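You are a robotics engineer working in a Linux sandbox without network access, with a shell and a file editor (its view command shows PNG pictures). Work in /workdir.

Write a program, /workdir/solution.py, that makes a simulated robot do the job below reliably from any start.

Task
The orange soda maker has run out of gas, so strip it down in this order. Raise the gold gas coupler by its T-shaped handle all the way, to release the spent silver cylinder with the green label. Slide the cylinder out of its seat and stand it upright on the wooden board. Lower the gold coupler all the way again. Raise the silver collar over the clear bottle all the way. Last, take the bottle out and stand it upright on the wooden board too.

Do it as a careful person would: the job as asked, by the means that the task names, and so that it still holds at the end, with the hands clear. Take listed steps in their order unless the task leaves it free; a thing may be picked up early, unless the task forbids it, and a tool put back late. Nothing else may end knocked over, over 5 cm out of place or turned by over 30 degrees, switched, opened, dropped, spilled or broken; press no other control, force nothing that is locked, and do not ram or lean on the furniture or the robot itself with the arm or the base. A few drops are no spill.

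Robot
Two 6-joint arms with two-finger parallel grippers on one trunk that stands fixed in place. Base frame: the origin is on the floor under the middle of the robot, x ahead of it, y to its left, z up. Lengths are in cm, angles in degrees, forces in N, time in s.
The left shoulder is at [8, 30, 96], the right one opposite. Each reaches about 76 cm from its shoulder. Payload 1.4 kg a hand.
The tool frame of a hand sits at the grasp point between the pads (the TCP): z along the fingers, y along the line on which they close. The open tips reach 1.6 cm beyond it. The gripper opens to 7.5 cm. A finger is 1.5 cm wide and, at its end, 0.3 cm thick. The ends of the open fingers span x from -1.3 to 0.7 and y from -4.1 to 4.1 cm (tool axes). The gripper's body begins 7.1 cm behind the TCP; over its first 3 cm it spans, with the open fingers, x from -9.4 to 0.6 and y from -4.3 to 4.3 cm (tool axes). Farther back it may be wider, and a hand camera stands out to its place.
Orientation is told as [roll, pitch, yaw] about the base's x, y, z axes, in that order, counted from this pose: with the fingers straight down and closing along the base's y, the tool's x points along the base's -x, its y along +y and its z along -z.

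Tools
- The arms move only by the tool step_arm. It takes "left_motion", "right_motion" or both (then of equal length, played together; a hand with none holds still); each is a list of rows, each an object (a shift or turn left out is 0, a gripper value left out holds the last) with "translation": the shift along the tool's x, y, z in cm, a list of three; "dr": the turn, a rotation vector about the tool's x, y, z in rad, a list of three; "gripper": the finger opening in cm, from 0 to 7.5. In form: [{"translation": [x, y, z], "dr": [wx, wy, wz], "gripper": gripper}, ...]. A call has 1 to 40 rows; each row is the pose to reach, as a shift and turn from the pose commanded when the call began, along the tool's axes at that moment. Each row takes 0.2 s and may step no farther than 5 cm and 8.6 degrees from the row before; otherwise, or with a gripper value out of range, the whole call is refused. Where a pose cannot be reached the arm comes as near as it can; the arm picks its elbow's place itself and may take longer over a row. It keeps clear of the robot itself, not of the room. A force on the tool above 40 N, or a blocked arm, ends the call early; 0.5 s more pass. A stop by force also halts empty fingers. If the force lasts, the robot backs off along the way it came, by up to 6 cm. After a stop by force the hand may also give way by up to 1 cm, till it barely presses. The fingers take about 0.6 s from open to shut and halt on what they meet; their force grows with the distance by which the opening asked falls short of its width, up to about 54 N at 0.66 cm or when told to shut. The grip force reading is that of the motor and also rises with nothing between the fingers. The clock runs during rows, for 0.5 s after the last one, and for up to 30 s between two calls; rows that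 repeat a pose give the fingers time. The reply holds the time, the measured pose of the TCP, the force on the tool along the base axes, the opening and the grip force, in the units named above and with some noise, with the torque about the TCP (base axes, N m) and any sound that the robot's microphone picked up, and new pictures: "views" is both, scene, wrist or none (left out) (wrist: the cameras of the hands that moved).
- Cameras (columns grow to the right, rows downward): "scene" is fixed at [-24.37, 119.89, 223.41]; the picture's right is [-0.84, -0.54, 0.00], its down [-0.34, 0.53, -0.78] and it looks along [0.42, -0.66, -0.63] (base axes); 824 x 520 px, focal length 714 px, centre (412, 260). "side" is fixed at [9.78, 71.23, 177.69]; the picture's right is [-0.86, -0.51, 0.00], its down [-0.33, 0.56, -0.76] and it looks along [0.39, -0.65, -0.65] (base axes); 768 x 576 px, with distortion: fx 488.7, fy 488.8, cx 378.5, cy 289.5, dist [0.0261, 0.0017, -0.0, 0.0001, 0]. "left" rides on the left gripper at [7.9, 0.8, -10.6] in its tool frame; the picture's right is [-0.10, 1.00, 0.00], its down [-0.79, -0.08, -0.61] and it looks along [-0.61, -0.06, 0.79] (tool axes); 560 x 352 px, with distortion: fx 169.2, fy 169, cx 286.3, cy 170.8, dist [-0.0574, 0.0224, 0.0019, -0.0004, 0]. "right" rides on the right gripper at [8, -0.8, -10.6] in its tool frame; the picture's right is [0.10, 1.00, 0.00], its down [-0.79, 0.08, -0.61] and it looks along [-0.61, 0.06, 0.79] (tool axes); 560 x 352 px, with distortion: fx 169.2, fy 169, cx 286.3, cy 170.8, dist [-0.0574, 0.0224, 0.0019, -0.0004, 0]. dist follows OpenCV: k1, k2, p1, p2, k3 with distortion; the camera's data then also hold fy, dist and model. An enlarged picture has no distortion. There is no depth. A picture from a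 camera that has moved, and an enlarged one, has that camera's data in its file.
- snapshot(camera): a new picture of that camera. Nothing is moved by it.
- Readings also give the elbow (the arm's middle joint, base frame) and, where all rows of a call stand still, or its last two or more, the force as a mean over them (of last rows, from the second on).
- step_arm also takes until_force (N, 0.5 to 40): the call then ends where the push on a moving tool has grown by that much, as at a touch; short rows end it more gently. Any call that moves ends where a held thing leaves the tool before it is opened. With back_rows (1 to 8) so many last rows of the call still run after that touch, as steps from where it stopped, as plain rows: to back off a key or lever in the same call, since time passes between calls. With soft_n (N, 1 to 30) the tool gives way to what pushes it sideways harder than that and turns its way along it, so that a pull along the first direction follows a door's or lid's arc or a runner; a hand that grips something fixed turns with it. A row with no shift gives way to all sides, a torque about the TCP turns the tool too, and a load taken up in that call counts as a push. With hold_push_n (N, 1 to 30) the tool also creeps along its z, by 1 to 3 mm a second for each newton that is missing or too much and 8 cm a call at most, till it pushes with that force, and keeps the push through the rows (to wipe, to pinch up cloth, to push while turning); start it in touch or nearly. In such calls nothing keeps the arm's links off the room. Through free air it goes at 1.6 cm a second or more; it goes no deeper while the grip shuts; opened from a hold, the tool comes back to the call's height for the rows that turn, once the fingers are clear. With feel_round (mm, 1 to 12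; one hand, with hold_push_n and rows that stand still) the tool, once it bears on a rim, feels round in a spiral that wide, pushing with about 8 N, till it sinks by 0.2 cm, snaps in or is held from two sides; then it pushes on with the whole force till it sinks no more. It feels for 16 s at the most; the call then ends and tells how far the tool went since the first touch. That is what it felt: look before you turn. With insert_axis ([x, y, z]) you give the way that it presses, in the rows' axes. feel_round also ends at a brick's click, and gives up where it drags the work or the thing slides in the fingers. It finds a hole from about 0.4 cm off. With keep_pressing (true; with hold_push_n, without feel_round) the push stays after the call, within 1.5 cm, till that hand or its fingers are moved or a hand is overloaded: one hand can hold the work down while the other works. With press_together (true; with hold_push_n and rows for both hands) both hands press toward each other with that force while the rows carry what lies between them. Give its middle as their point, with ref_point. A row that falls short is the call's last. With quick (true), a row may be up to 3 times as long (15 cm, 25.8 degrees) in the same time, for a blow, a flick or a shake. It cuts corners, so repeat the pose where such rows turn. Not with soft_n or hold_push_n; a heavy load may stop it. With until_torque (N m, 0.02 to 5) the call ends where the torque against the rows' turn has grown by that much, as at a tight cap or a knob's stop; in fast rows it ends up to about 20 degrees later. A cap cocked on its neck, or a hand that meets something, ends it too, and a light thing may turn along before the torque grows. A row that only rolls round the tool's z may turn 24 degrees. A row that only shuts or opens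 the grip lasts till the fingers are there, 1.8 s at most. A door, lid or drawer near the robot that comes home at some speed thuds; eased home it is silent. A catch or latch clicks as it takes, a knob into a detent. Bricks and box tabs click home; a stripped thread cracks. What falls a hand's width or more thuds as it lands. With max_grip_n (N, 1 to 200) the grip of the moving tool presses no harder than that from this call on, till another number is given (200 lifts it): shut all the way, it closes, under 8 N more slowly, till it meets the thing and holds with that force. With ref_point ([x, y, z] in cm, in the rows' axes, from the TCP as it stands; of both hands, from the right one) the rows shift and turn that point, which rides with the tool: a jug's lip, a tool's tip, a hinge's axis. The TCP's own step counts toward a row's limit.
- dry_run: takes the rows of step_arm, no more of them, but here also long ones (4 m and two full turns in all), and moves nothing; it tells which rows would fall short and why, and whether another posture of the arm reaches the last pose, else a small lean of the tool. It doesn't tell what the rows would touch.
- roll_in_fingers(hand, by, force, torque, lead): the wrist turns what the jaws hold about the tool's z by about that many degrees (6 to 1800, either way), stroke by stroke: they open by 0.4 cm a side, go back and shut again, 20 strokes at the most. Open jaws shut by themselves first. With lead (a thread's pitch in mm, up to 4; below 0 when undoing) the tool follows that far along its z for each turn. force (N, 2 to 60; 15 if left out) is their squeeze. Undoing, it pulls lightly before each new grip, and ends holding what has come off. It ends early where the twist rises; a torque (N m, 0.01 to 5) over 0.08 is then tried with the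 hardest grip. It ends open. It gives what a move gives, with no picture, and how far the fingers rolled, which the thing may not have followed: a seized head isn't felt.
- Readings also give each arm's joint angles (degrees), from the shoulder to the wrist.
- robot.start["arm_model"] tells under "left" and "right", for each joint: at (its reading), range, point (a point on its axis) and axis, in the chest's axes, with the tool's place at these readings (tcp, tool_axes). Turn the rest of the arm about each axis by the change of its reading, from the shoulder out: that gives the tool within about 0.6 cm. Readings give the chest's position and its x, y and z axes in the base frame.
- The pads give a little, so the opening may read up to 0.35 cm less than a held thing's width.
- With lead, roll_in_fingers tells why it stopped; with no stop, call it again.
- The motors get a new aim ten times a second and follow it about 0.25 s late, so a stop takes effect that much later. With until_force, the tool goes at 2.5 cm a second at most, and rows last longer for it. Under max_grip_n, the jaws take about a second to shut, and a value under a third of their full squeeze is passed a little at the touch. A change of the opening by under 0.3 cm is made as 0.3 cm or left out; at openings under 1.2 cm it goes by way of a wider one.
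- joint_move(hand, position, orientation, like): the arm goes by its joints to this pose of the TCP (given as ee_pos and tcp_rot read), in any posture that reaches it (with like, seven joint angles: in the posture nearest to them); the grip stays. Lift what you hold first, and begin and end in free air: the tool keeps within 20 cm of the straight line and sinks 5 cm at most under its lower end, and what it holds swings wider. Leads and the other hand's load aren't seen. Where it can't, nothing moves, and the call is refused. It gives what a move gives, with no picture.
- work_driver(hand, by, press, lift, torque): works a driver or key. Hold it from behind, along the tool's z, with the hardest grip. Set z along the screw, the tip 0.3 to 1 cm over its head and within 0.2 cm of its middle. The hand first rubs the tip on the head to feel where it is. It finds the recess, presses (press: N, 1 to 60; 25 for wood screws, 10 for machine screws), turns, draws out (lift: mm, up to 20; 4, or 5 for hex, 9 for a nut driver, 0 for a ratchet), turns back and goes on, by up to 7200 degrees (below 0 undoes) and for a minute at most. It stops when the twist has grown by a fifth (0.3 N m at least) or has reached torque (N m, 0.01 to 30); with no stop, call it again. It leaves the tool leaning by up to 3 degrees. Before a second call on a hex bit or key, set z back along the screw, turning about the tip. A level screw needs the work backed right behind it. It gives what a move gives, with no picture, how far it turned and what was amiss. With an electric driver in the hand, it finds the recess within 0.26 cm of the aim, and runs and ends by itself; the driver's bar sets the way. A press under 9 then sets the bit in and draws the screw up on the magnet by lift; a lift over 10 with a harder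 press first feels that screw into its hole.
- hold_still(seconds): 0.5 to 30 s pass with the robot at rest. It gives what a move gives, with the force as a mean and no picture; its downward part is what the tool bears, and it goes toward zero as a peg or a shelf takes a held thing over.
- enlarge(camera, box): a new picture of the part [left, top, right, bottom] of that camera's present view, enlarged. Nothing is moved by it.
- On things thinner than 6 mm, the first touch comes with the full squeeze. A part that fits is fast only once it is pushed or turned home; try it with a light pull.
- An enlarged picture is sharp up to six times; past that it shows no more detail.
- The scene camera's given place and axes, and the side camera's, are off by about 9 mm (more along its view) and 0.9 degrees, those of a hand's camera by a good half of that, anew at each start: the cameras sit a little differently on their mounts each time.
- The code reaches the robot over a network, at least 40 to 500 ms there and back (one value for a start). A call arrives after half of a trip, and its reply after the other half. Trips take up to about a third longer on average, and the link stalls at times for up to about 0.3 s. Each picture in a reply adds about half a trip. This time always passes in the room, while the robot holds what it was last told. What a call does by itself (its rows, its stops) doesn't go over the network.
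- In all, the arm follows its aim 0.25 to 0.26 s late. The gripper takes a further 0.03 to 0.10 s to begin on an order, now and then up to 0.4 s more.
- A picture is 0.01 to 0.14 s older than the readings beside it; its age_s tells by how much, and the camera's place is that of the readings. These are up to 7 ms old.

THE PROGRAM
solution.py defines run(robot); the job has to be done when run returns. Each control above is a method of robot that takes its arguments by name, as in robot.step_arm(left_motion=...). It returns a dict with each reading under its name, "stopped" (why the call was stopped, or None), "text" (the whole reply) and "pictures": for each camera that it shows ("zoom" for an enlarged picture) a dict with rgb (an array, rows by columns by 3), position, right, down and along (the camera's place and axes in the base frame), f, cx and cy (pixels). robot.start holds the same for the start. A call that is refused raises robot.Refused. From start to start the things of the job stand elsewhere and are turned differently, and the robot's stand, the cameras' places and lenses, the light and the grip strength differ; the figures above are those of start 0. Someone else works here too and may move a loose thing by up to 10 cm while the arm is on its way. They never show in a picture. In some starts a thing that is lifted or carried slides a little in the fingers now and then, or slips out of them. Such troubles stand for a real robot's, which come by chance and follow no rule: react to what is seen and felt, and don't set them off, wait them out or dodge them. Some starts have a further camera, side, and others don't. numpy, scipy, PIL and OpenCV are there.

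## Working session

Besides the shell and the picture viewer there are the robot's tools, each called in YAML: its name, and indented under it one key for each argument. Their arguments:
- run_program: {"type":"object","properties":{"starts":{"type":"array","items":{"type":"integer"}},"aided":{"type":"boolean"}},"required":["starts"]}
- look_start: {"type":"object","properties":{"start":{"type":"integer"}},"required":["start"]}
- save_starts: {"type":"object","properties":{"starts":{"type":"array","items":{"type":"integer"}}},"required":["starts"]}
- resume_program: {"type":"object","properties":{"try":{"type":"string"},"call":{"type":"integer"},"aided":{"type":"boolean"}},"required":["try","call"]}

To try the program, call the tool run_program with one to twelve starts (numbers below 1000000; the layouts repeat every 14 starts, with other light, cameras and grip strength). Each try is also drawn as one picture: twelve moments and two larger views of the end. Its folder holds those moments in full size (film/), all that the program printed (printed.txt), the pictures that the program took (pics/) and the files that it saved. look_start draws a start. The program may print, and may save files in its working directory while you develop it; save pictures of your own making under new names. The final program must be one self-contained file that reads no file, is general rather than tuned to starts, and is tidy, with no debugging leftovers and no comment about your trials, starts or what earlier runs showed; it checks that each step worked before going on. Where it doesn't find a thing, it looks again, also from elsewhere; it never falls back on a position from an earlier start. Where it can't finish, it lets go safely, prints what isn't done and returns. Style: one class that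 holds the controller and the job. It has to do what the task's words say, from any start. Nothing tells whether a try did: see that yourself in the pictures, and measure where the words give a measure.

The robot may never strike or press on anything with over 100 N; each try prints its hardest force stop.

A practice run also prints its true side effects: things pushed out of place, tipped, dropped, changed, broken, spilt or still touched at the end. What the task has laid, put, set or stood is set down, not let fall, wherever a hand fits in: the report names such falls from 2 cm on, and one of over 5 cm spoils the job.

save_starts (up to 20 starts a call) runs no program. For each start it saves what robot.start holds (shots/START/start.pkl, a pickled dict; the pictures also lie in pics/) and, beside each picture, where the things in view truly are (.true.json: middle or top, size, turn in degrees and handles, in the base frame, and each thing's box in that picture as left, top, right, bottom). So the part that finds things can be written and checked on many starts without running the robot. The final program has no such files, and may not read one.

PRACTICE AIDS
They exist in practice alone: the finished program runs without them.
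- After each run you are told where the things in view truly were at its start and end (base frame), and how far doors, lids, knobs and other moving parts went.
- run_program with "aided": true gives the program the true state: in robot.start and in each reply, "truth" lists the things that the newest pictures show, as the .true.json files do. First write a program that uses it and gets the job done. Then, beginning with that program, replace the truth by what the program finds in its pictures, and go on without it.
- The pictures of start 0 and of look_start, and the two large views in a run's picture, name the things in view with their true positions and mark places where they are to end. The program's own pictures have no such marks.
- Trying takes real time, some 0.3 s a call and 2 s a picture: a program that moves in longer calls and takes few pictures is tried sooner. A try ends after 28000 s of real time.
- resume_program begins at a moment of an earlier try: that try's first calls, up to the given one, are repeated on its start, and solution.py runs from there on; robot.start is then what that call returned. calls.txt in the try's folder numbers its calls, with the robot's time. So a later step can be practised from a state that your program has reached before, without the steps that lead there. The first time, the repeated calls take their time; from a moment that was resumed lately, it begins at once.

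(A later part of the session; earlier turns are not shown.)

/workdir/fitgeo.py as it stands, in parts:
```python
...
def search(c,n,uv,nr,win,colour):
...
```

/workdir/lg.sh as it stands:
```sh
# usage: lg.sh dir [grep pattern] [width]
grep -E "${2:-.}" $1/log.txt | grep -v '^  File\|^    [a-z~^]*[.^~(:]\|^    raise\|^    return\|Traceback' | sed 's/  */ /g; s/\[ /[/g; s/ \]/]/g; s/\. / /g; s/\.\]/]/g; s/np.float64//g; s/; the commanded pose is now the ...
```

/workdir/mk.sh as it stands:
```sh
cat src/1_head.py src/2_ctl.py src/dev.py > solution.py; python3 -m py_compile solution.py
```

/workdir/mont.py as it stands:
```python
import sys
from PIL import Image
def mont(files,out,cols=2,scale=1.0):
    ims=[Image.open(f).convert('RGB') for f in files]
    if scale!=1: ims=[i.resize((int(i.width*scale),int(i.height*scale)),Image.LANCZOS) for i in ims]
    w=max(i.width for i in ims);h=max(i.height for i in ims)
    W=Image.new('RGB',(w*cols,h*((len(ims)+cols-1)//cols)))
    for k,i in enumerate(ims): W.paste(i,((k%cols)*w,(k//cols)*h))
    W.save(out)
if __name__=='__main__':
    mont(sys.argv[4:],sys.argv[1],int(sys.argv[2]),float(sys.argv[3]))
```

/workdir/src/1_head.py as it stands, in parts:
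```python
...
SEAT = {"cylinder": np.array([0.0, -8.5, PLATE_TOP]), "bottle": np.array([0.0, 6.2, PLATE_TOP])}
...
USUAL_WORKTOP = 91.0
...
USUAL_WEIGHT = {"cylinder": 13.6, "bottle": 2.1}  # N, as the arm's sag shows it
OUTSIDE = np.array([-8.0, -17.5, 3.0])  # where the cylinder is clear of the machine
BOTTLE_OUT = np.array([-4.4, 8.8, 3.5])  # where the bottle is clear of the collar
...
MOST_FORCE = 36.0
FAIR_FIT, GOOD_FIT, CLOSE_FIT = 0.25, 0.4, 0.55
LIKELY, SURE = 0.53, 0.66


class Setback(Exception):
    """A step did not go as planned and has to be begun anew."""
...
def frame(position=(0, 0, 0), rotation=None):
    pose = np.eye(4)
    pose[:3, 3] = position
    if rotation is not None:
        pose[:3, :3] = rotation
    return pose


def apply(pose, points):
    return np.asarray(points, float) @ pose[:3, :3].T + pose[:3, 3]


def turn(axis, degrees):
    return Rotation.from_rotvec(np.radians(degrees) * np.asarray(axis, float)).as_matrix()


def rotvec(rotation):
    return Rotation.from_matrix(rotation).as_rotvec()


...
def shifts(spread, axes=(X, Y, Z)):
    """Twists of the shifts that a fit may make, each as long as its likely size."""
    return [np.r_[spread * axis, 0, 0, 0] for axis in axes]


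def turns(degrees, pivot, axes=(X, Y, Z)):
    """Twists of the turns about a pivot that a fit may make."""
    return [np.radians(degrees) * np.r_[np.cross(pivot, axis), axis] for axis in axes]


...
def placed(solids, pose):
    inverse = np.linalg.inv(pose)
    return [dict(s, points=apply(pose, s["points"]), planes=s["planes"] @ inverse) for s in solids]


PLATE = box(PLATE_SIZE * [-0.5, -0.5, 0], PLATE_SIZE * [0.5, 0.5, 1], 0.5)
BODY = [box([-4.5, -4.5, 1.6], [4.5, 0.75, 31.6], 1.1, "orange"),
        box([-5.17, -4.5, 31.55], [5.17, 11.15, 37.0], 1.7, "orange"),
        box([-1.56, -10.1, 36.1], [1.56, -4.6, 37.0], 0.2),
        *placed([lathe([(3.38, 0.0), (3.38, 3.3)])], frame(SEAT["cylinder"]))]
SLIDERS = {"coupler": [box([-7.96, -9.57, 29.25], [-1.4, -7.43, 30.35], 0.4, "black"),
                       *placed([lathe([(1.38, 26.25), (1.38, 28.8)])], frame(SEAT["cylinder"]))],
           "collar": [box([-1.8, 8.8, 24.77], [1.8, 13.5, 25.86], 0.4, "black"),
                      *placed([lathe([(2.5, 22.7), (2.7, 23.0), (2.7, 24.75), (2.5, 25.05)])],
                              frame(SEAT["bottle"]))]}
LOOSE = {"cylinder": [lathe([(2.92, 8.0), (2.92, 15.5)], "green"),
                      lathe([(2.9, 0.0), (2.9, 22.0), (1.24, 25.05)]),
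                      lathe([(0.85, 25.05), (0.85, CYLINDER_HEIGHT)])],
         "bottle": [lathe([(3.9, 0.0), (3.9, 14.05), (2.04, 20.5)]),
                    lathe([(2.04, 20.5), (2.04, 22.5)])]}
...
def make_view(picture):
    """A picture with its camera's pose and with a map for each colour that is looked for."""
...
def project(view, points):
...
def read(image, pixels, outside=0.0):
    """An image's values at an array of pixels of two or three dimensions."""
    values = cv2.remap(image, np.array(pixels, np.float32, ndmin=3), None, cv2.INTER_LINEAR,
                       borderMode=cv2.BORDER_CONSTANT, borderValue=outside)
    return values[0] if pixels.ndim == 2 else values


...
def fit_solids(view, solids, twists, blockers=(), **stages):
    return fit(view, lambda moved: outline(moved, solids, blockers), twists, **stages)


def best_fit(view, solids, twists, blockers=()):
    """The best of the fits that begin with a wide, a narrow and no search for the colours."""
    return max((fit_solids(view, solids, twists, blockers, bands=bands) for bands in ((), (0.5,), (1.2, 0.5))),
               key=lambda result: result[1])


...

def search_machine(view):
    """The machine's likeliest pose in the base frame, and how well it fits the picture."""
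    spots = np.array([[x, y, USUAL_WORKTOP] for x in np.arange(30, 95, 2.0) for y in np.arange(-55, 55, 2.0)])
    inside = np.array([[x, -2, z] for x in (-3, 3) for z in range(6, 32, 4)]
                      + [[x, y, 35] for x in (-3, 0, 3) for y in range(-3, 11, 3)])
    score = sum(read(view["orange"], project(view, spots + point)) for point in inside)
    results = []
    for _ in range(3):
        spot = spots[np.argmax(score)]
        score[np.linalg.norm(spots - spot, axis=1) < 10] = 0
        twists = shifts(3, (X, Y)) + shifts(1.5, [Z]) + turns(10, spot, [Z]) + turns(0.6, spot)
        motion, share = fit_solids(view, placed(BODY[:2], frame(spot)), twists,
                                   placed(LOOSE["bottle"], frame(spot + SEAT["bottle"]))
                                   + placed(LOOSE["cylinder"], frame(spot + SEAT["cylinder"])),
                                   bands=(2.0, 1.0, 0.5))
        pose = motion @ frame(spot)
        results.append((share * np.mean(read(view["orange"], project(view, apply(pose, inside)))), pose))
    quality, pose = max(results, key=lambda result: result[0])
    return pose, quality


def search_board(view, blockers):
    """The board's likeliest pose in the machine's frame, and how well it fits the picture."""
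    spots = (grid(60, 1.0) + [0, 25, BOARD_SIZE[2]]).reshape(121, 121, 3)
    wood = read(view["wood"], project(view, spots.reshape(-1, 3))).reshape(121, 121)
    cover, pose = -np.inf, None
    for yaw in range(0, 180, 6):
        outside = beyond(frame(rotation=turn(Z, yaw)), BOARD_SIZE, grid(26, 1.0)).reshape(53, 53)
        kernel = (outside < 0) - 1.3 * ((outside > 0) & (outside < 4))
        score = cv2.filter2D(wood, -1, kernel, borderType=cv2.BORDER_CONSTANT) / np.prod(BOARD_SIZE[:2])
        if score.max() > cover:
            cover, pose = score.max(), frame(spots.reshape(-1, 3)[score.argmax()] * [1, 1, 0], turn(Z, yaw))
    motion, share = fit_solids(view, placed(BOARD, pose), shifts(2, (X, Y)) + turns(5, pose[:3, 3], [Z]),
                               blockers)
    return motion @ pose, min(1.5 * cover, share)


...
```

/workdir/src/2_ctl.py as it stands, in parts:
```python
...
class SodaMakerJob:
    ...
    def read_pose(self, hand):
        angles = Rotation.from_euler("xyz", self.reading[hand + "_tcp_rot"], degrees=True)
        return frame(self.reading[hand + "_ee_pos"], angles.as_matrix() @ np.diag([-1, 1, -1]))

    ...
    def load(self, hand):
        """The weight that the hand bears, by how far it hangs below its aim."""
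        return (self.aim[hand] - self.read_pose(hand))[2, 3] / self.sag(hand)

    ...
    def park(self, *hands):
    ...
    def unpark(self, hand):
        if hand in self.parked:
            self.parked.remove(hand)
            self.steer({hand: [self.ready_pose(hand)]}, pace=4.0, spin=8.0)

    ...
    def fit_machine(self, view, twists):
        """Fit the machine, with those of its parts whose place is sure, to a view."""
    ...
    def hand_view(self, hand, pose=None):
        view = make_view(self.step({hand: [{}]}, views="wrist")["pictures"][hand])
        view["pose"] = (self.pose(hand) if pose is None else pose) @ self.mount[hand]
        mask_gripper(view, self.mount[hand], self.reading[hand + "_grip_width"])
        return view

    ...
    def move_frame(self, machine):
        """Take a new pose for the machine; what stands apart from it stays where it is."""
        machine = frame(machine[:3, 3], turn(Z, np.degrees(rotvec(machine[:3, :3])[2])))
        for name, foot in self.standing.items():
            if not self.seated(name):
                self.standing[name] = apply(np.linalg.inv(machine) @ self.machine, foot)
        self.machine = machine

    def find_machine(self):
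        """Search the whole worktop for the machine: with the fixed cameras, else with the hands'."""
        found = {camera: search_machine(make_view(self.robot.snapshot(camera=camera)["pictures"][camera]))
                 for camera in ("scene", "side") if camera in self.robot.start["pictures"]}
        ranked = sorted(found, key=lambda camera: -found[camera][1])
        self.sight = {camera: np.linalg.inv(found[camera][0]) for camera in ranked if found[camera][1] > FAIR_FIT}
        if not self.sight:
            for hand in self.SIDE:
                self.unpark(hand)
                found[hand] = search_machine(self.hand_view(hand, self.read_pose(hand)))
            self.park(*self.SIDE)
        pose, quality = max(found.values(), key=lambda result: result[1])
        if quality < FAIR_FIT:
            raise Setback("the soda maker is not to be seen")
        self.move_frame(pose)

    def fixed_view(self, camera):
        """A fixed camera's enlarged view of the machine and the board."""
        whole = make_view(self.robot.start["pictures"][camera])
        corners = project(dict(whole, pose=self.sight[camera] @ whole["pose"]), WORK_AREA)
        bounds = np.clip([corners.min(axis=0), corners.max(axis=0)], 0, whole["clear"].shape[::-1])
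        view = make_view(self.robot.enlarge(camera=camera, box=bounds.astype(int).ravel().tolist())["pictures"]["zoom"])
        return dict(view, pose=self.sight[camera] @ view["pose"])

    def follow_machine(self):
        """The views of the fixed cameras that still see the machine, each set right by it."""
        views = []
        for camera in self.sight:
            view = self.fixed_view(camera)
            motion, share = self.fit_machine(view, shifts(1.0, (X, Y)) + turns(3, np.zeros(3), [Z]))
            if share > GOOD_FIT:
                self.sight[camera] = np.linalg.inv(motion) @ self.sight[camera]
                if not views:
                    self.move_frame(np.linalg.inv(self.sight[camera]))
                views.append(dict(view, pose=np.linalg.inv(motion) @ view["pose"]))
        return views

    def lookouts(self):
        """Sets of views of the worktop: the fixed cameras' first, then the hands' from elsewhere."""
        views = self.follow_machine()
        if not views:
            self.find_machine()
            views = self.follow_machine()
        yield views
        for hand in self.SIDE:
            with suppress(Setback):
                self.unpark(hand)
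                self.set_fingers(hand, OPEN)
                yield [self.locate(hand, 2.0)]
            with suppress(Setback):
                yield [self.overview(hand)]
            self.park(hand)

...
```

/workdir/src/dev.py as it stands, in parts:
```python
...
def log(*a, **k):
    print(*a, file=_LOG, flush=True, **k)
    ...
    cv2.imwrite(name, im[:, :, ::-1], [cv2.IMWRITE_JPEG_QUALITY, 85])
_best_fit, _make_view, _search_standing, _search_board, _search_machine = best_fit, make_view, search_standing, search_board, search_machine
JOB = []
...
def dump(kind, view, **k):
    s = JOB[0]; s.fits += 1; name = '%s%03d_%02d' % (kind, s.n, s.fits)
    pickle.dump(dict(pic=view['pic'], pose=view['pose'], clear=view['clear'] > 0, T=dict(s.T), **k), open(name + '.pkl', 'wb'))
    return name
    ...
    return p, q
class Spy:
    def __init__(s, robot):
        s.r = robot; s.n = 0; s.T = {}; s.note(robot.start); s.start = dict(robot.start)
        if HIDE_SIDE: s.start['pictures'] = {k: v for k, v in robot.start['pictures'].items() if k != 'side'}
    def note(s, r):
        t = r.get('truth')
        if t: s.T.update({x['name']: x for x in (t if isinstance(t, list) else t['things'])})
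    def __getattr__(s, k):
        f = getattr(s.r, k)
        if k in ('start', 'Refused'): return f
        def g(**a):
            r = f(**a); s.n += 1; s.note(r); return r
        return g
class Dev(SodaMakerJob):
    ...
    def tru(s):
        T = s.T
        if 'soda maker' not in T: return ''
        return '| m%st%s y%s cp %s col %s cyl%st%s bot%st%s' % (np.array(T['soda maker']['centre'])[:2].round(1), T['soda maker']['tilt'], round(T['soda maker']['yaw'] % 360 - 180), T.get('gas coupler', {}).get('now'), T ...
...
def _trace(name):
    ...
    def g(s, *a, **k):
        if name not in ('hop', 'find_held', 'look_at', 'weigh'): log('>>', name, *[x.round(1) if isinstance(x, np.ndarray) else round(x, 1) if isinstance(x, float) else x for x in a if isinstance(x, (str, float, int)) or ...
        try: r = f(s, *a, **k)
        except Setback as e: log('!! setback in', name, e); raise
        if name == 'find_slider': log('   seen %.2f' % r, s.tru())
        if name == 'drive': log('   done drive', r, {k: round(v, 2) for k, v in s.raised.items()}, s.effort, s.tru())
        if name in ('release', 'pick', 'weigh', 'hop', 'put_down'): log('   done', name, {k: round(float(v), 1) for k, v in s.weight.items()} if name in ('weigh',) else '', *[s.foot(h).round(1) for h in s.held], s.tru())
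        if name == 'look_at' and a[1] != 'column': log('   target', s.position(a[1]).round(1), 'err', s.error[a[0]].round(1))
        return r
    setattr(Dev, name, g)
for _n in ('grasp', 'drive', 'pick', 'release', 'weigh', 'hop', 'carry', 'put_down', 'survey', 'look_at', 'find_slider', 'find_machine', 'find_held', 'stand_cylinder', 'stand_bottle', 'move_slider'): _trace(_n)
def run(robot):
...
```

```bash
cd /workdir && for d in runs/029* runs/034*; do echo -n "$(basename $d) "; grep -m1 -o 'm\[.*\]t[0-9]* y-*[0-9]*' $d/log.txt | cut -c1-28 | tr '\n' ' '; grep -m2 ' machine ' $d/log.txt | cut -d'q' -f1,2 | cut -c11-62 | tr '\n' ' '; grep -B1 -m1 'done hop' $d/log.txt | head -1 | grep -o 'lag \[[^]]*\]'; done; cat off.py
```

```text
029_start32 m[68. -4.]t0 y0  [68.4 -3.3 90.2] [ 0.2 -0.3  0.3] q0.55 0.2s | m[68 lag [-0.3  0.2  7.1]
029_start33 m[63. -4.]t0 y0  [62.8 -4.4 91.9] [ 0.3 -0.2  0.2] q0.65 0.2s | m[63 lag [0.1 0.2 6. ]
029_start34 m[63. -9.]t0 y0  [64.6 -9.7 91.5] [-0.2 -1.4 -1.6] q0.59 0.2s | m[63 lag [ 0.  -0.   5.8]
029_start35 m[63. -9.]t0 y0  [62.1 -8.7 89.9] [ 0.3 -0.5  0.2] q0.58 0.2s | m[63 lag [-0.1  0.1  5.3]
029_start36 m[ 63. -14.]t0 y0  [ 64.1 -13.9  91.2] [ 0.4 -0.4  1.9] q0.48 0.2s | m lag [ 0.1 -0.2  5.5]
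029_start37 m[53. -9.]t0 y0  [51.  -7.6 90. ] [ 0.7  0.4 -1.1] q0.59 0.2s | m[53 lag [ 0.3 -0.1  3.7]
029_start38 m[68. -4.]t0 y0  [68.9 -2.7 90.2] [ 0.4  0.8 -0.7] q0.45 0.2s | m[68 lag [-0.5  0.2  6.8]
029_start39 m[63. -4.]t0 y0  [63.8 -3.4 92.6] [-0.3  0.1  2.5] q0.51 0.2s | m[63 lag [0.  0.1 5.9]
029_start40 m[63. -9.]t0 y0  [63.5 -8.  92.1] [-0.1  0.4  1.5] q0.71 0.2s | m[63 lag [-0.1  0.1  6. ]
029_start41 m[63. -9.]t0 y0  [61.9 -8.9 92. ] [-0.2  0.3  0.1] q0.38 0.2s | m[63 lag [-0.2  0.1  5.8]
029_start42 m[63. -4.]t0 y0  [61.5 -6.  91.1] [-0.1  0.3 -0.3] q0.65 0.2s | m[63 lag [-0.1  0.3  6.3]
029_start43 m[58. -9.]t0 y0  [57.2 -6.9 91.7] [0.9 0.3 0.7] q0.48 0.2s | m[58. - lag [ 0.2 -0.1  4.9]
034_start36 m[ 63. -14.]t0 y0  [ 64.1 -13.9  91.2] [ 0.4 -0.4  1.9] q0.49 0.2s | m  [ 63.1 -14.3  91.4] [ 0.2  0.2 -0.1] q0.31 0.3s | m lag [ 0.1 -0.   5.2]
034_start44 m[63. -9.]t0 y0  [61.6 -9.6 91.2] [-0.1  0.4 -0.3] q0.62 0.3s | m[63  [63.8 -8.  90.5] [ 0.2 -0.1  1. ] q0.70 0.3s | m[63 lag [-0.1  0.   5.5]
034_start45 m[63. -9.]t0 y0  [61.3 -6.4 90.3] [ 1.3  0.3 -0.1] q0.64 0.3s | m[63  [61.4 -9.9 91.1] [-0.5  0.4  0.4] q0.57 0.3s | m[63 lag [-0.2  0.1  5.8]
034_start46 m[68. -4.]t0 y0  [68.9 -6.3 90.9] [-0.6 -0.   1.3] q0.55 0.3s | m[68  [67. -4. 93.] [-0.6 -0.1 -0.1] q0.57 0.2s | m[68. - lag [-0.4  0.2  7. ]
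034_start47 m[63. -4.]t0 y0  [62.2 -6.3 92.5] [-0.8  0.3  1.2] q0.61 0.2s | m[63  [63.2 -2.9 91.9] [ 0.1 -0.4 -0.6] q0.60 0.2s | m[63 lag [0.  0.1 6.4]
034_start48 m[63. -9.]t0 y0  [63.2 -9.8 91.4] [-0.5  0.3  1.6] q0.59 0.3s | m[63  [63.4 -7.  90.4] [-0.   0.1  1.6] q0.49 0.2s | m[63 lag [-0.1 -0.1  6. ]
034_start49 m[63. -9.]t0 y0  [62.7 -7.6 91.5] [0.4 0.  0.3] q0.55 0.2s | m[63. -  [63.2 -9.  92. ] [-0.5  0.2  0.2] q0.55 0.2s | m[63 lag [-0.1 -0.1  5.3]
034_start50 m[ 63. -14.]t0 y0  [ 62.5 -16.7  91.9] [-0.8 -0.1 -1. ] q0.27 0.3s | m  [ 63.4 -13.5  90.6] [ 0.3 -0.6 -1.8] q0.50 0.3s | m lag [ 0.  -0.1  5.3]
034_start51 m[53. -9.]t0 y0  [52.9 -9.9 91.5] [-0.3  0.3  1.2] q0.65 0.2s | m[53  [52.2 -8.7 91.1] [0.2 0.  0. ] q0.65 0.2s | m[53. - lag [ 0.5 -0.2  4.9]
034_start52 m[68. -4.]t0 y0  [65.2 -3.5 91.4] [-0.4  0.5  0.8] q0.60 0.2s | m[68  [68.9 -3.7 89.9] [ 0.5 -0.2  0.3] q0.66 0.2s | m[68 lag [-0.3 -0.5 -1.2]
034_start53 m[63. -4.]t0 y0  [62.3 -4.9 92.5] [-0.6  0.4 30.7] q0.40 0.3s | m[63  [63.1 -4.2 92.7] [-0.2 -0.2  2.4] q0.53 0.2s | m[63 lag [-0.   0.2  6.1]
034_start54 m[63. -9.]t0 y0  [ 63.7 -12.1  95.6] [-1.4  0.4  2.2] q0.58 0.2s | m  [63.2 -7.7 91.8] [ 0.2 -0.3  0.6] q0.38 0.3s | m[63 lag [0.  0.2 6.2]
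exec(open('/workdir/src/1_head.py').read())
import pickle,glob,sys
np.set_printoptions(precision=2,suppress=True,linewidth=200)
def load(f,corrected=True):
    d=pickle.load(open(f,'rb')); v=make_view(d['pic']); v['pose']=np.linalg.inv(d['motion'])@d['pose'] if corrected else d['pose']; v['clear']=d['clear'].astype(np.float32); return v,d
```

```bash
cd /workdir && cp src/2_ctl.py src/2_ctl_v6.py && cp src/1_head.py src/1_head_v6.py && cat > t34.py <<'EOF'
exec(open('off.py').read())
import json,re,time
from PIL import Image
from multiprocessing import Pool
ALL=[PLATE,*BODY,*SLIDERS['coupler'],*SLIDERS['collar'],*placed(LOOSE['cylinder'],frame(SEAT['cylinder']))]
def guesses(view):
    spots = np.array([[x, y, USUAL_WORKTOP] for x in np.arange(30, 95, 2.0) for y in np.arange(-55, 55, 2.0)])
    inside = np.array([[x, -2, z] for x in (-3, 3) for z in range(6, 32, 4)]
                      + [[x, y, 35] for x in (-3, 0, 3) for y in range(-3, 11, 3)])
    contents = [part for name, seat in SEAT.items() for part in placed(LOOSE[name], frame(seat))]
    score = sum(read(view["orange"], project(view, spots + point)) for point in inside)
    for _ in range(3):
        spot = spots[np.argmax(score)]
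        score[np.linalg.norm(spots - spot, axis=1) < 10] = 0
        for yaw in (0, -15, 15):
            guess = frame(spot, turn(Z, yaw))
            twists = shifts(3, (X, Y)) + shifts(1.2, [Z]) + turns(4, spot, [Z]) + turns(0.6, spot)
            motion, share = fit_solids(view, placed(BODY[:2], guess), twists, placed(contents, guess), bands=(2.0, 1.0, 0.5))
            pose = motion @ guess
            yield pose, share, np.mean(read(view["orange"], project(view, apply(pose, inside))))
def pic(f):
    j=json.load(open(f[:-4]+'.json')); return dict({k:np.array(v) if isinstance(v,list) else v for k,v in j.items()},rgb=np.array(Image.open(f).convert('RGB')))
def one(a):
    f,t=a; v=make_view(pic(f)); out=[]; t0=time.process_time()
    for p,s,o in guesses(v):
        if o<.3: continue
        m,s2=best_fit(dict(v,pose=np.linalg.inv(p)@v['pose']),ALL,shifts(1.0)+turns(3,np.zeros(3),[Z])+turns(.5,np.zeros(3),(X,Y)))
        p2=p@m
        out.append([s,o,s2,np.linalg.norm(p2[:2,3]-t),p2[2,3]-91,np.degrees(rotvec(p2[:3,:3]))[2]])
    return np.array(out),time.process_time()-t0
if __name__=='__main__':
    A=[]
    for d in sorted(glob.glob('runs/02[7-9]*')+glob.glob('runs/034*')):
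        t=np.array([float(x) for x in re.search(r'm\[(.*?)\]',open(d+'/log.txt').read())[1].split()])
        A+=[(f,t) for f in sorted(glob.glob(d+'/pics/00[1-9]_scene.png')+glob.glob(d+'/pics/00[1-9]_side.png'))]
    R=Pool(2).map(one,A); print(len(A), np.mean([r[1] for r in R]))
    pickle.dump((A,R),open('t34.pkl','wb'))
    B=np.array([r[np.argmax(r[:,2])] for r,_ in R])
    print('share',np.percentile(B[:,2],[0,5,50]),'err',np.percentile(B[:,3],[50,95,100]),'z',np.percentile(abs(B[:,4]),[50,95,100]),'yaw',np.percentile(abs(B[:,5]),[50,95,100]))
    W=[r[(abs(r[:,5])>6)|(r[:,3]>6)] for r,_ in R]; print('wrong max',sorted([w[:,2].max() for w in W if len(w)])[-8:])
    for a,b in zip(A,B):
        if b[2]<.55 or b[3]>3.5 or abs(b[5])>4: print(a[0],b)
EOF
time python3 t34.py
```

```text
72 11.199626166694445
share [0.65 0.68 0.76] err [1.21 3.03 3.61] z [0.63 2.16 4.66] yaw [0.34 1.06 1.45]
wrong max [np.float64(0.41683778234086244), np.float64(0.4196242171189979), np.float64(0.4264705882352941), np.float64(0.4268292682926829), np.float64(0.4307692307692308), np.float64(0.43736730360934184), np.float64(0.44155844155844154), np.float64(0.4527272727272727)]
runs/028_start26/pics/003_side.png [ 0.55  0.7   0.71  3.61  0.13 -0.8 ]
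real	6m51.816s
user	13m31.777s
sys	0m1.374s
```

```bash
cd /workdir && cat > t35.py <<'EOF'
import pickle,numpy as np
np.set_printoptions(precision=2,suppress=True,linewidth=200)
A,R=pickle.load(open('t34.pkl','rb'))
for cam in('scene','side'):
    B=[];N=[]
    for a,(r,_) in zip(A,R):
        if cam in a[0]:
            ok=np.where(r[:,2]>.62)[0]; B.append(r[ok[0]]); N.append(ok[0])
    B=np.array(B); print(cam,len(B),np.bincount(N),'err',np.percentile(B[:,3],[50,95,100]),'z',np.percentile(abs(B[:,4]),[50,95,100]),'yaw',np.percentile(abs(B[:,5]),[50,95,100]))
al=np.vstack([r for r,_ in R]); m=(al[:,2]>.45)&(al[:,2]<.66); print(al[m][np.argsort(al[m][:,2])])
print('orange of right ones',np.percentile(al[al[:,2]>.62][:,1],[0,5,50]))
EOF
python3 t35.py; grep -h 'fit' runs/02[7-9]*/log.txt runs/034*/log.txt | wc -l
```

```text
scene 42 [42] err [1.39 3.19 3.25] z [0.74 2.26 4.62] yaw [0.35 1.13 1.46]
side 30 [30] err [0.92 2.37 3.66] z [0.46 1.49 1.58] yaw [0.34 0.77 0.97]
[[ 0.51  0.69  0.45  7.38  2.89  5.2 ]
 [ 0.45  0.66  0.51  5.76  1.53  1.44]
 [ 0.54  0.7   0.52  5.67  1.07  1.72]
 [ 0.54  0.67  0.55  1.99  1.25  0.97]
 [ 0.48  0.69  0.62  2.21  2.67  0.15]
 [ 0.49  0.68  0.64  1.24  1.4  -0.21]
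 [ 0.69  0.67  0.64  1.21  1.63 -0.32]
 [ 0.68  0.67  0.64  1.21  1.57 -0.33]
 [ 0.77  0.66  0.64  1.24  1.38 -0.35]
 [ 0.73  0.67  0.64  1.27  1.34 -0.35]
 [ 0.72  0.67  0.65  1.22  1.46 -0.34]
 [ 0.75  0.67  0.65  1.29  1.28 -0.34]
 [ 0.48  0.84  0.65  4.43  3.95 -0.22]
 [ 0.82  0.72  0.65  3.08  4.71 -0.31]
 [ 0.74  0.73  0.65  3.16  4.67 -0.33]
 [ 0.74  0.74  0.65  3.33  4.56 -0.36]
 [ 0.78  0.74  0.65  3.35  4.56 -0.33]
 [ 0.79  0.73  0.66  3.25  4.62 -0.35]
 [ 0.77  0.74  0.66  3.39  4.53 -0.4 ]]
orange of right ones [0.36 0.51 0.66]
2017
```

```bash
cd /workdir && python3 - <<'EOF'
import re
h=open('src/1_head.py').read()
a=h.index('def search_machine(view):'); b=h.index('def search_board(')
h=h[:a]+'''def guess_machine(view):
    """Poses in the base frame at which the picture's orange patches could be the machine."""
    spots = np.array([[x, y, USUAL_WORKTOP] for x in np.arange(30, 95, 2.0) for y in np.arange(-55, 55, 2.0)])
    inside = np.array([[x, -2, z] for x in (-3, 3) for z in range(6, 32, 4)]
                      + [[x, y, 35] for x in (-3, 0, 3) for y in range(-3, 11, 3)])
    contents = [part for name, seat in SEAT.items() for part in placed(LOOSE[name], frame(seat))]
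    score = sum(read(view["orange"], project(view, spots + point)) for point in inside)
    for _ in range(3):
        spot = spots[np.argmax(score)]
        score[np.linalg.norm(spots - spot, axis=1) < 10] = 0
        twists = shifts(3, (X, Y)) + shifts(1.2, [Z]) + turns(4, spot, [Z]) + turns(0.6, spot)
        for yaw in (0, -15, 15):
            guess = frame(spot, turn(Z, yaw))
            pose = fit_solids(view, placed(BODY[:2], guess), twists, placed(contents, guess),
                              bands=(2.0, 1.0, 0.5))[0] @ guess
            if np.mean(read(view["orange"], project(view, apply(pose, inside)))) > 0.2:
                yield pose


'''+h[b:]
h=h.replace('''FAIR_FIT, GOOD_FIT, CLOSE_FIT = 0.25, 0.4, 0.55
LIKELY, SURE = 0.53, 0.66
''','''FAIR_FIT, GOOD_FIT, FIRM_FIT, CLOSE_FIT = 0.25, 0.4, 0.48, 0.55  # shares of an outline that lie on edges
LIKELY, SURE = 0.53, 0.66
''')
open('src/1_head.py','w').write(h)
c=open('src/2_ctl.py').read()
a=c.index('    def find_machine(self):'); b=c.index('    def fixed_view(self, camera):')
c=c[:a]+'''    def search_machine(self, view):
        """The machine's pose in the base frame, or None if the view does not show it."""
        twists = shifts(1.0) + turns(3, np.zeros(3), [Z]) + turns(0.5, np.zeros(3), (X, Y))
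        found, least = None, FIRM_FIT
        for guess in guess_machine(view):
            motion, share = self.fit_machine(dict(view, pose=np.linalg.inv(guess) @ view["pose"]), twists)
            if share > least:
                found, least = guess @ motion, share
            if least > SURE:
                break
        return found

    def search_by_hand(self):
        """Look for the machine with the hands' cameras."""
        for hand in self.SIDE:
            self.unpark(hand)
            pose = self.search_machine(self.hand_view(hand, self.read_pose(hand)))
            self.park(hand)
            if pose is not None:
                self.move_frame(pose)
                return
        raise Setback("the soda maker is not to be seen")

'''+c[b:]
a=c.index('    def follow_machine(self):'); b=c.index('        yield views\n')
c=c[:a]+'''    def follow_machine(self, camera):
        """A fixed camera's view, set right by the machine in it; None once it has lost the machine."""
        if camera not in self.sight:
            return None
        view = self.fixed_view(camera)
        motion, share = self.fit_machine(view, shifts(1.0, (X, Y)) + turns(3, np.zeros(3), [Z]))
        if share < FIRM_FIT:
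            del self.sight[camera]
            return None
        self.sight[camera] = np.linalg.inv(motion) @ self.sight[camera]
        return dict(view, pose=np.linalg.inv(motion) @ view["pose"])

    def find_machine(self, camera):
        """Like follow_machine, but after a search of the whole worktop."""
        pose = self.search_machine(make_view(self.robot.snapshot(camera=camera)["pictures"][camera]))
        if pose is not None:
            self.sight[camera] = np.linalg.inv(pose)
        return self.follow_machine(camera)

    def lookouts(self):
        """Sets of views of the worktop: the fixed cameras' first, then the hands' from elsewhere."""
        views = {camera: self.follow_machine(camera) or self.find_machine(camera)
                 for camera in ("side", "scene") if camera in self.robot.start["pictures"]}
        seeing = [camera for camera in views if views[camera]]
        if seeing:
            self.move_frame(np.linalg.inv(self.sight[seeing[0]]))
        else:
            self.search_by_hand()
'''+c[b:].replace('        yield views\n','        yield [views[camera] for camera in seeing]\n',1)
open('src/2_ctl.py','w').write(c)
d=open('src/dev.py').read()
d=d.replace(", _search_machine = best_fit, make_view, search_standing, search_board, search_machine"," = best_fit, make_view, search_standing, search_board")
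a=d.index('def search_machine(view):'); b=d.index('class Spy')
d=d[:a]+d[b:]
d=d.replace("        if name == 'find_slider':","        if name == 'search_machine' and r is not None: log('   machine', r[:3, 3].round(1), np.degrees(rotvec(r[:3, :3])).round(1), s.tru()[:30])\n        if name == 'find_slider':")
d=d.replace("'find_machine', ","'find_machine', 'search_machine', 'search_by_hand', ")
open('src/dev.py','w').write(d)
EOF
sh mk.sh; python3 -c "import solution"; sh lg.sh runs/034_start53 'board|carry|done hop|fit.*moved' 130 | sed -n 20,60p
```

```text
 done hop [-8.9 -17.6 3.3] | m[62.8 -4.8]t0 y-2 cp 5.2 col 4.5 cyl[-8.6 -17.4 3.3]t2 bot[-0 6.2 1.5]t0
 fit069_18 share 0.98 moved [0.1 0.1 0] [2.9 -2 -0.1] 0.1s
>> carry right [-10.9 7 0] 65 @69
 done hop [-11.4 6.8 0.5] | m[62.8 -4.8]t0 y-2 cp 5.2 col 4.5 cyl[-11.2 6.8 -0]t0 bot[-0 6.2 1.5]t0
 fit071_19 share 0.96 moved [0 0.1 0] [2.2 -1.2 -0.1] 0.1s
 done hop [-11.4 6.9 0.6] | m[62.8 -4.8]t0 y-2 cp 5.2 col 4.5 cyl[-11.2 6.8 -0]t0 bot[-0 6.2 1.5]t0
 fit077_20 share 0.54 moved [-0.3 0.1 0] [0 0 -1.2] 0.3s
 fit078_21 share 0.34 moved [-0.5 -0.4 0] [0 0 -3.9] 0.3s
 board078_22 [0.9 33.3] 97 q0.56 true [0.9 33.7] 96 0.2s
 fit082_24 share 0.76 moved [-0.3 0.1 0.3] [1.7 -0.1 0] 0.1s
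 fit085_25 share 0.79 moved [-0.3 0.6 -0.4] [-0.2 -0.7 -0] 0.1s
 fit090_26 share 0.84 moved [-0.1 0.2 -0.4] [-2.3 -1 -0] 0.1s
>> carry left [3 40.3 2.2] -33.6 @90
 done hop [1.8 39.8 2.2] | m[62.8 -4.8]t0 y-2 cp 5.2 col 4.5 cyl[3.4 39.3 2.3]t3 bot[-0 6.2 1.5]t0
 board093_27 [0.8 33.3] 97 q0.48 true [0.9 33.7] 96 0.1s
 board093_28 [19.2 27.1] 63 q0.61 true [0.9 33.7] 96 0.1s
>> carry left [10 22.1 2.2] -49.5 @93
!! setback in carry a pose was out of reach
>> carry left [10 22.1 2.2] -47.2 @94
!! setback in carry a pose was out of reach
 fit101_29 share 0.53 moved [0.2 -0.2 0] [0 0 1.1] 0.3s
 fit102_30 share 0.37 moved [-0.5 -0.4 0] [0 0 -4.8] 0.2s
 board102_31 [1.2 33.5] 96 q0.55 true [0.9 33.7] 96 0.2s
 fit105_33 share 0.82 moved [-0.2 0.1 -0.3] [0.3 -1.7 0] 0.1s
 fit107_34 share 0.70 moved [-0.1 0.1 -0.3] [0.2 -0.2 0] 0.1s
 fit111_35 share 0.78 moved [0.1 -0.3 1] [3.1 1.9 0] 0.1s
>> carry left [3.5 40.4 2.2] -34.7 @111
 done hop [2.8 39.9 3.2] | m[62.8 -4.8]t0 y-2 cp 5.2 col 4.5 cyl[2.8 39.5 2.3]t1 bot[-0 6.2 1.5]t0
 board114_36 [1.2 33.5] 96 q0.48 true [0.9 33.7] 96 0.2s
 board114_37 [19.2 27.1] 63 q0.61 true [0.9 33.7] 96 0.2s
>> carry left [10 22.1 2.2] -50.6 @114
!! setback in carry a pose was out of reach
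>> carry left [10 22.1 2.2] -49.8 @115
 done hop [8.9 23.3 3.5] | m[62.8 -4.8]t0 y-2 cp 5.2 col 4.5 cyl[8.7 22.9 2.3]t2 bot[-0 6.2 1.5]t0
 done hop [9 23.2 3.5] | m[62.8 -4.8]t0 y-2 cp 5.2 col 4.5 cyl[8.7 22.9 2.3]t1 bot[-0 6.2 1.5]t0
 fit123_38 share 0.53 moved [0 -0 0] [0 0 0] 0.3s
 fit124_39 share 0.39 moved [-0.4 -0.5 0] [0 0 -5.7] 0.3s
 board124_40 [1.2 33.5] 96 q0.55 true [0.9 33.7] 96 0.2s
 fit127_42 share 0.72 moved [-0.4 0.1 -0.2] [0.3 -1.8 0] 0.1s
 fit130_43 share 0.74 moved [-0.1 0 -0.3] [0.2 0.1 0] 0.1s
 fit134_44 share 0.87 moved [-0.1 0.1 0.5] [-1 -0.8 0] 0.1s
```

```bash
cd /workdir && ls runs/034_start53/pics | head -12; python3 mont.py a.png 2 0.42 runs/034_start53/fit077_20.jpg runs/034_start53/fit078_21.jpg; python3 - <<'EOF'
from PIL import Image
print(Image.open('/workdir/a.png').size)
EOF
```

```text
000_left.json
000_left.png
000_right.json
000_right.png
000_scene.json
000_scene.png
000_side.json
000_side.png
002_scene.json
002_scene.png
003_side.json
003_side.png
(1384, 483)
```

View /workdir/a.png

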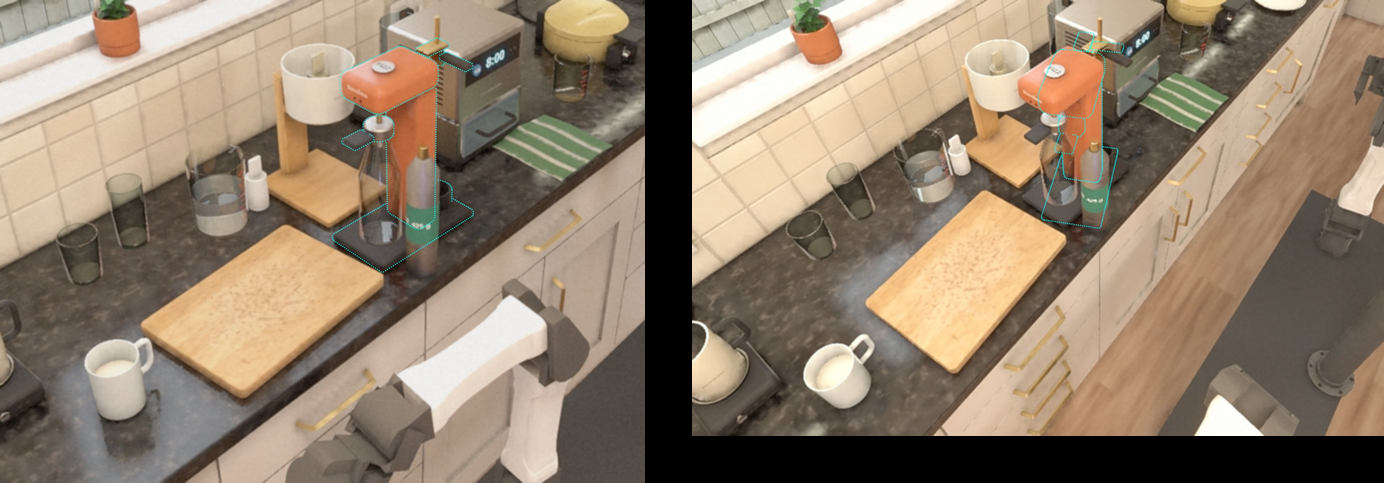

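```bash
cd /workdir && sed -i 's/0.25, 0.4, 0.48, 0.55/0.25, 0.4, 0.45, 0.55/; s/OUTSIDE = np.array(\[-8.0, -17.5, 3.0\])/OUTSIDE = np.array([-10.0, -17.5, 3.0])/' src/1_head.py && sh mk.sh && python3 -c "import solution" && grep -n 'OUTSIDE =\|FAIR_FIT,' solution.py
```

```text
39:OUTSIDE = np.array([-10.0, -17.5, 3.0])  # where the cylinder is clear of the machine
56:FAIR_FIT, GOOD_FIT, FIRM_FIT, CLOSE_FIT = 0.25, 0.4, 0.45, 0.55  # shares of an outline that lie on edges
```

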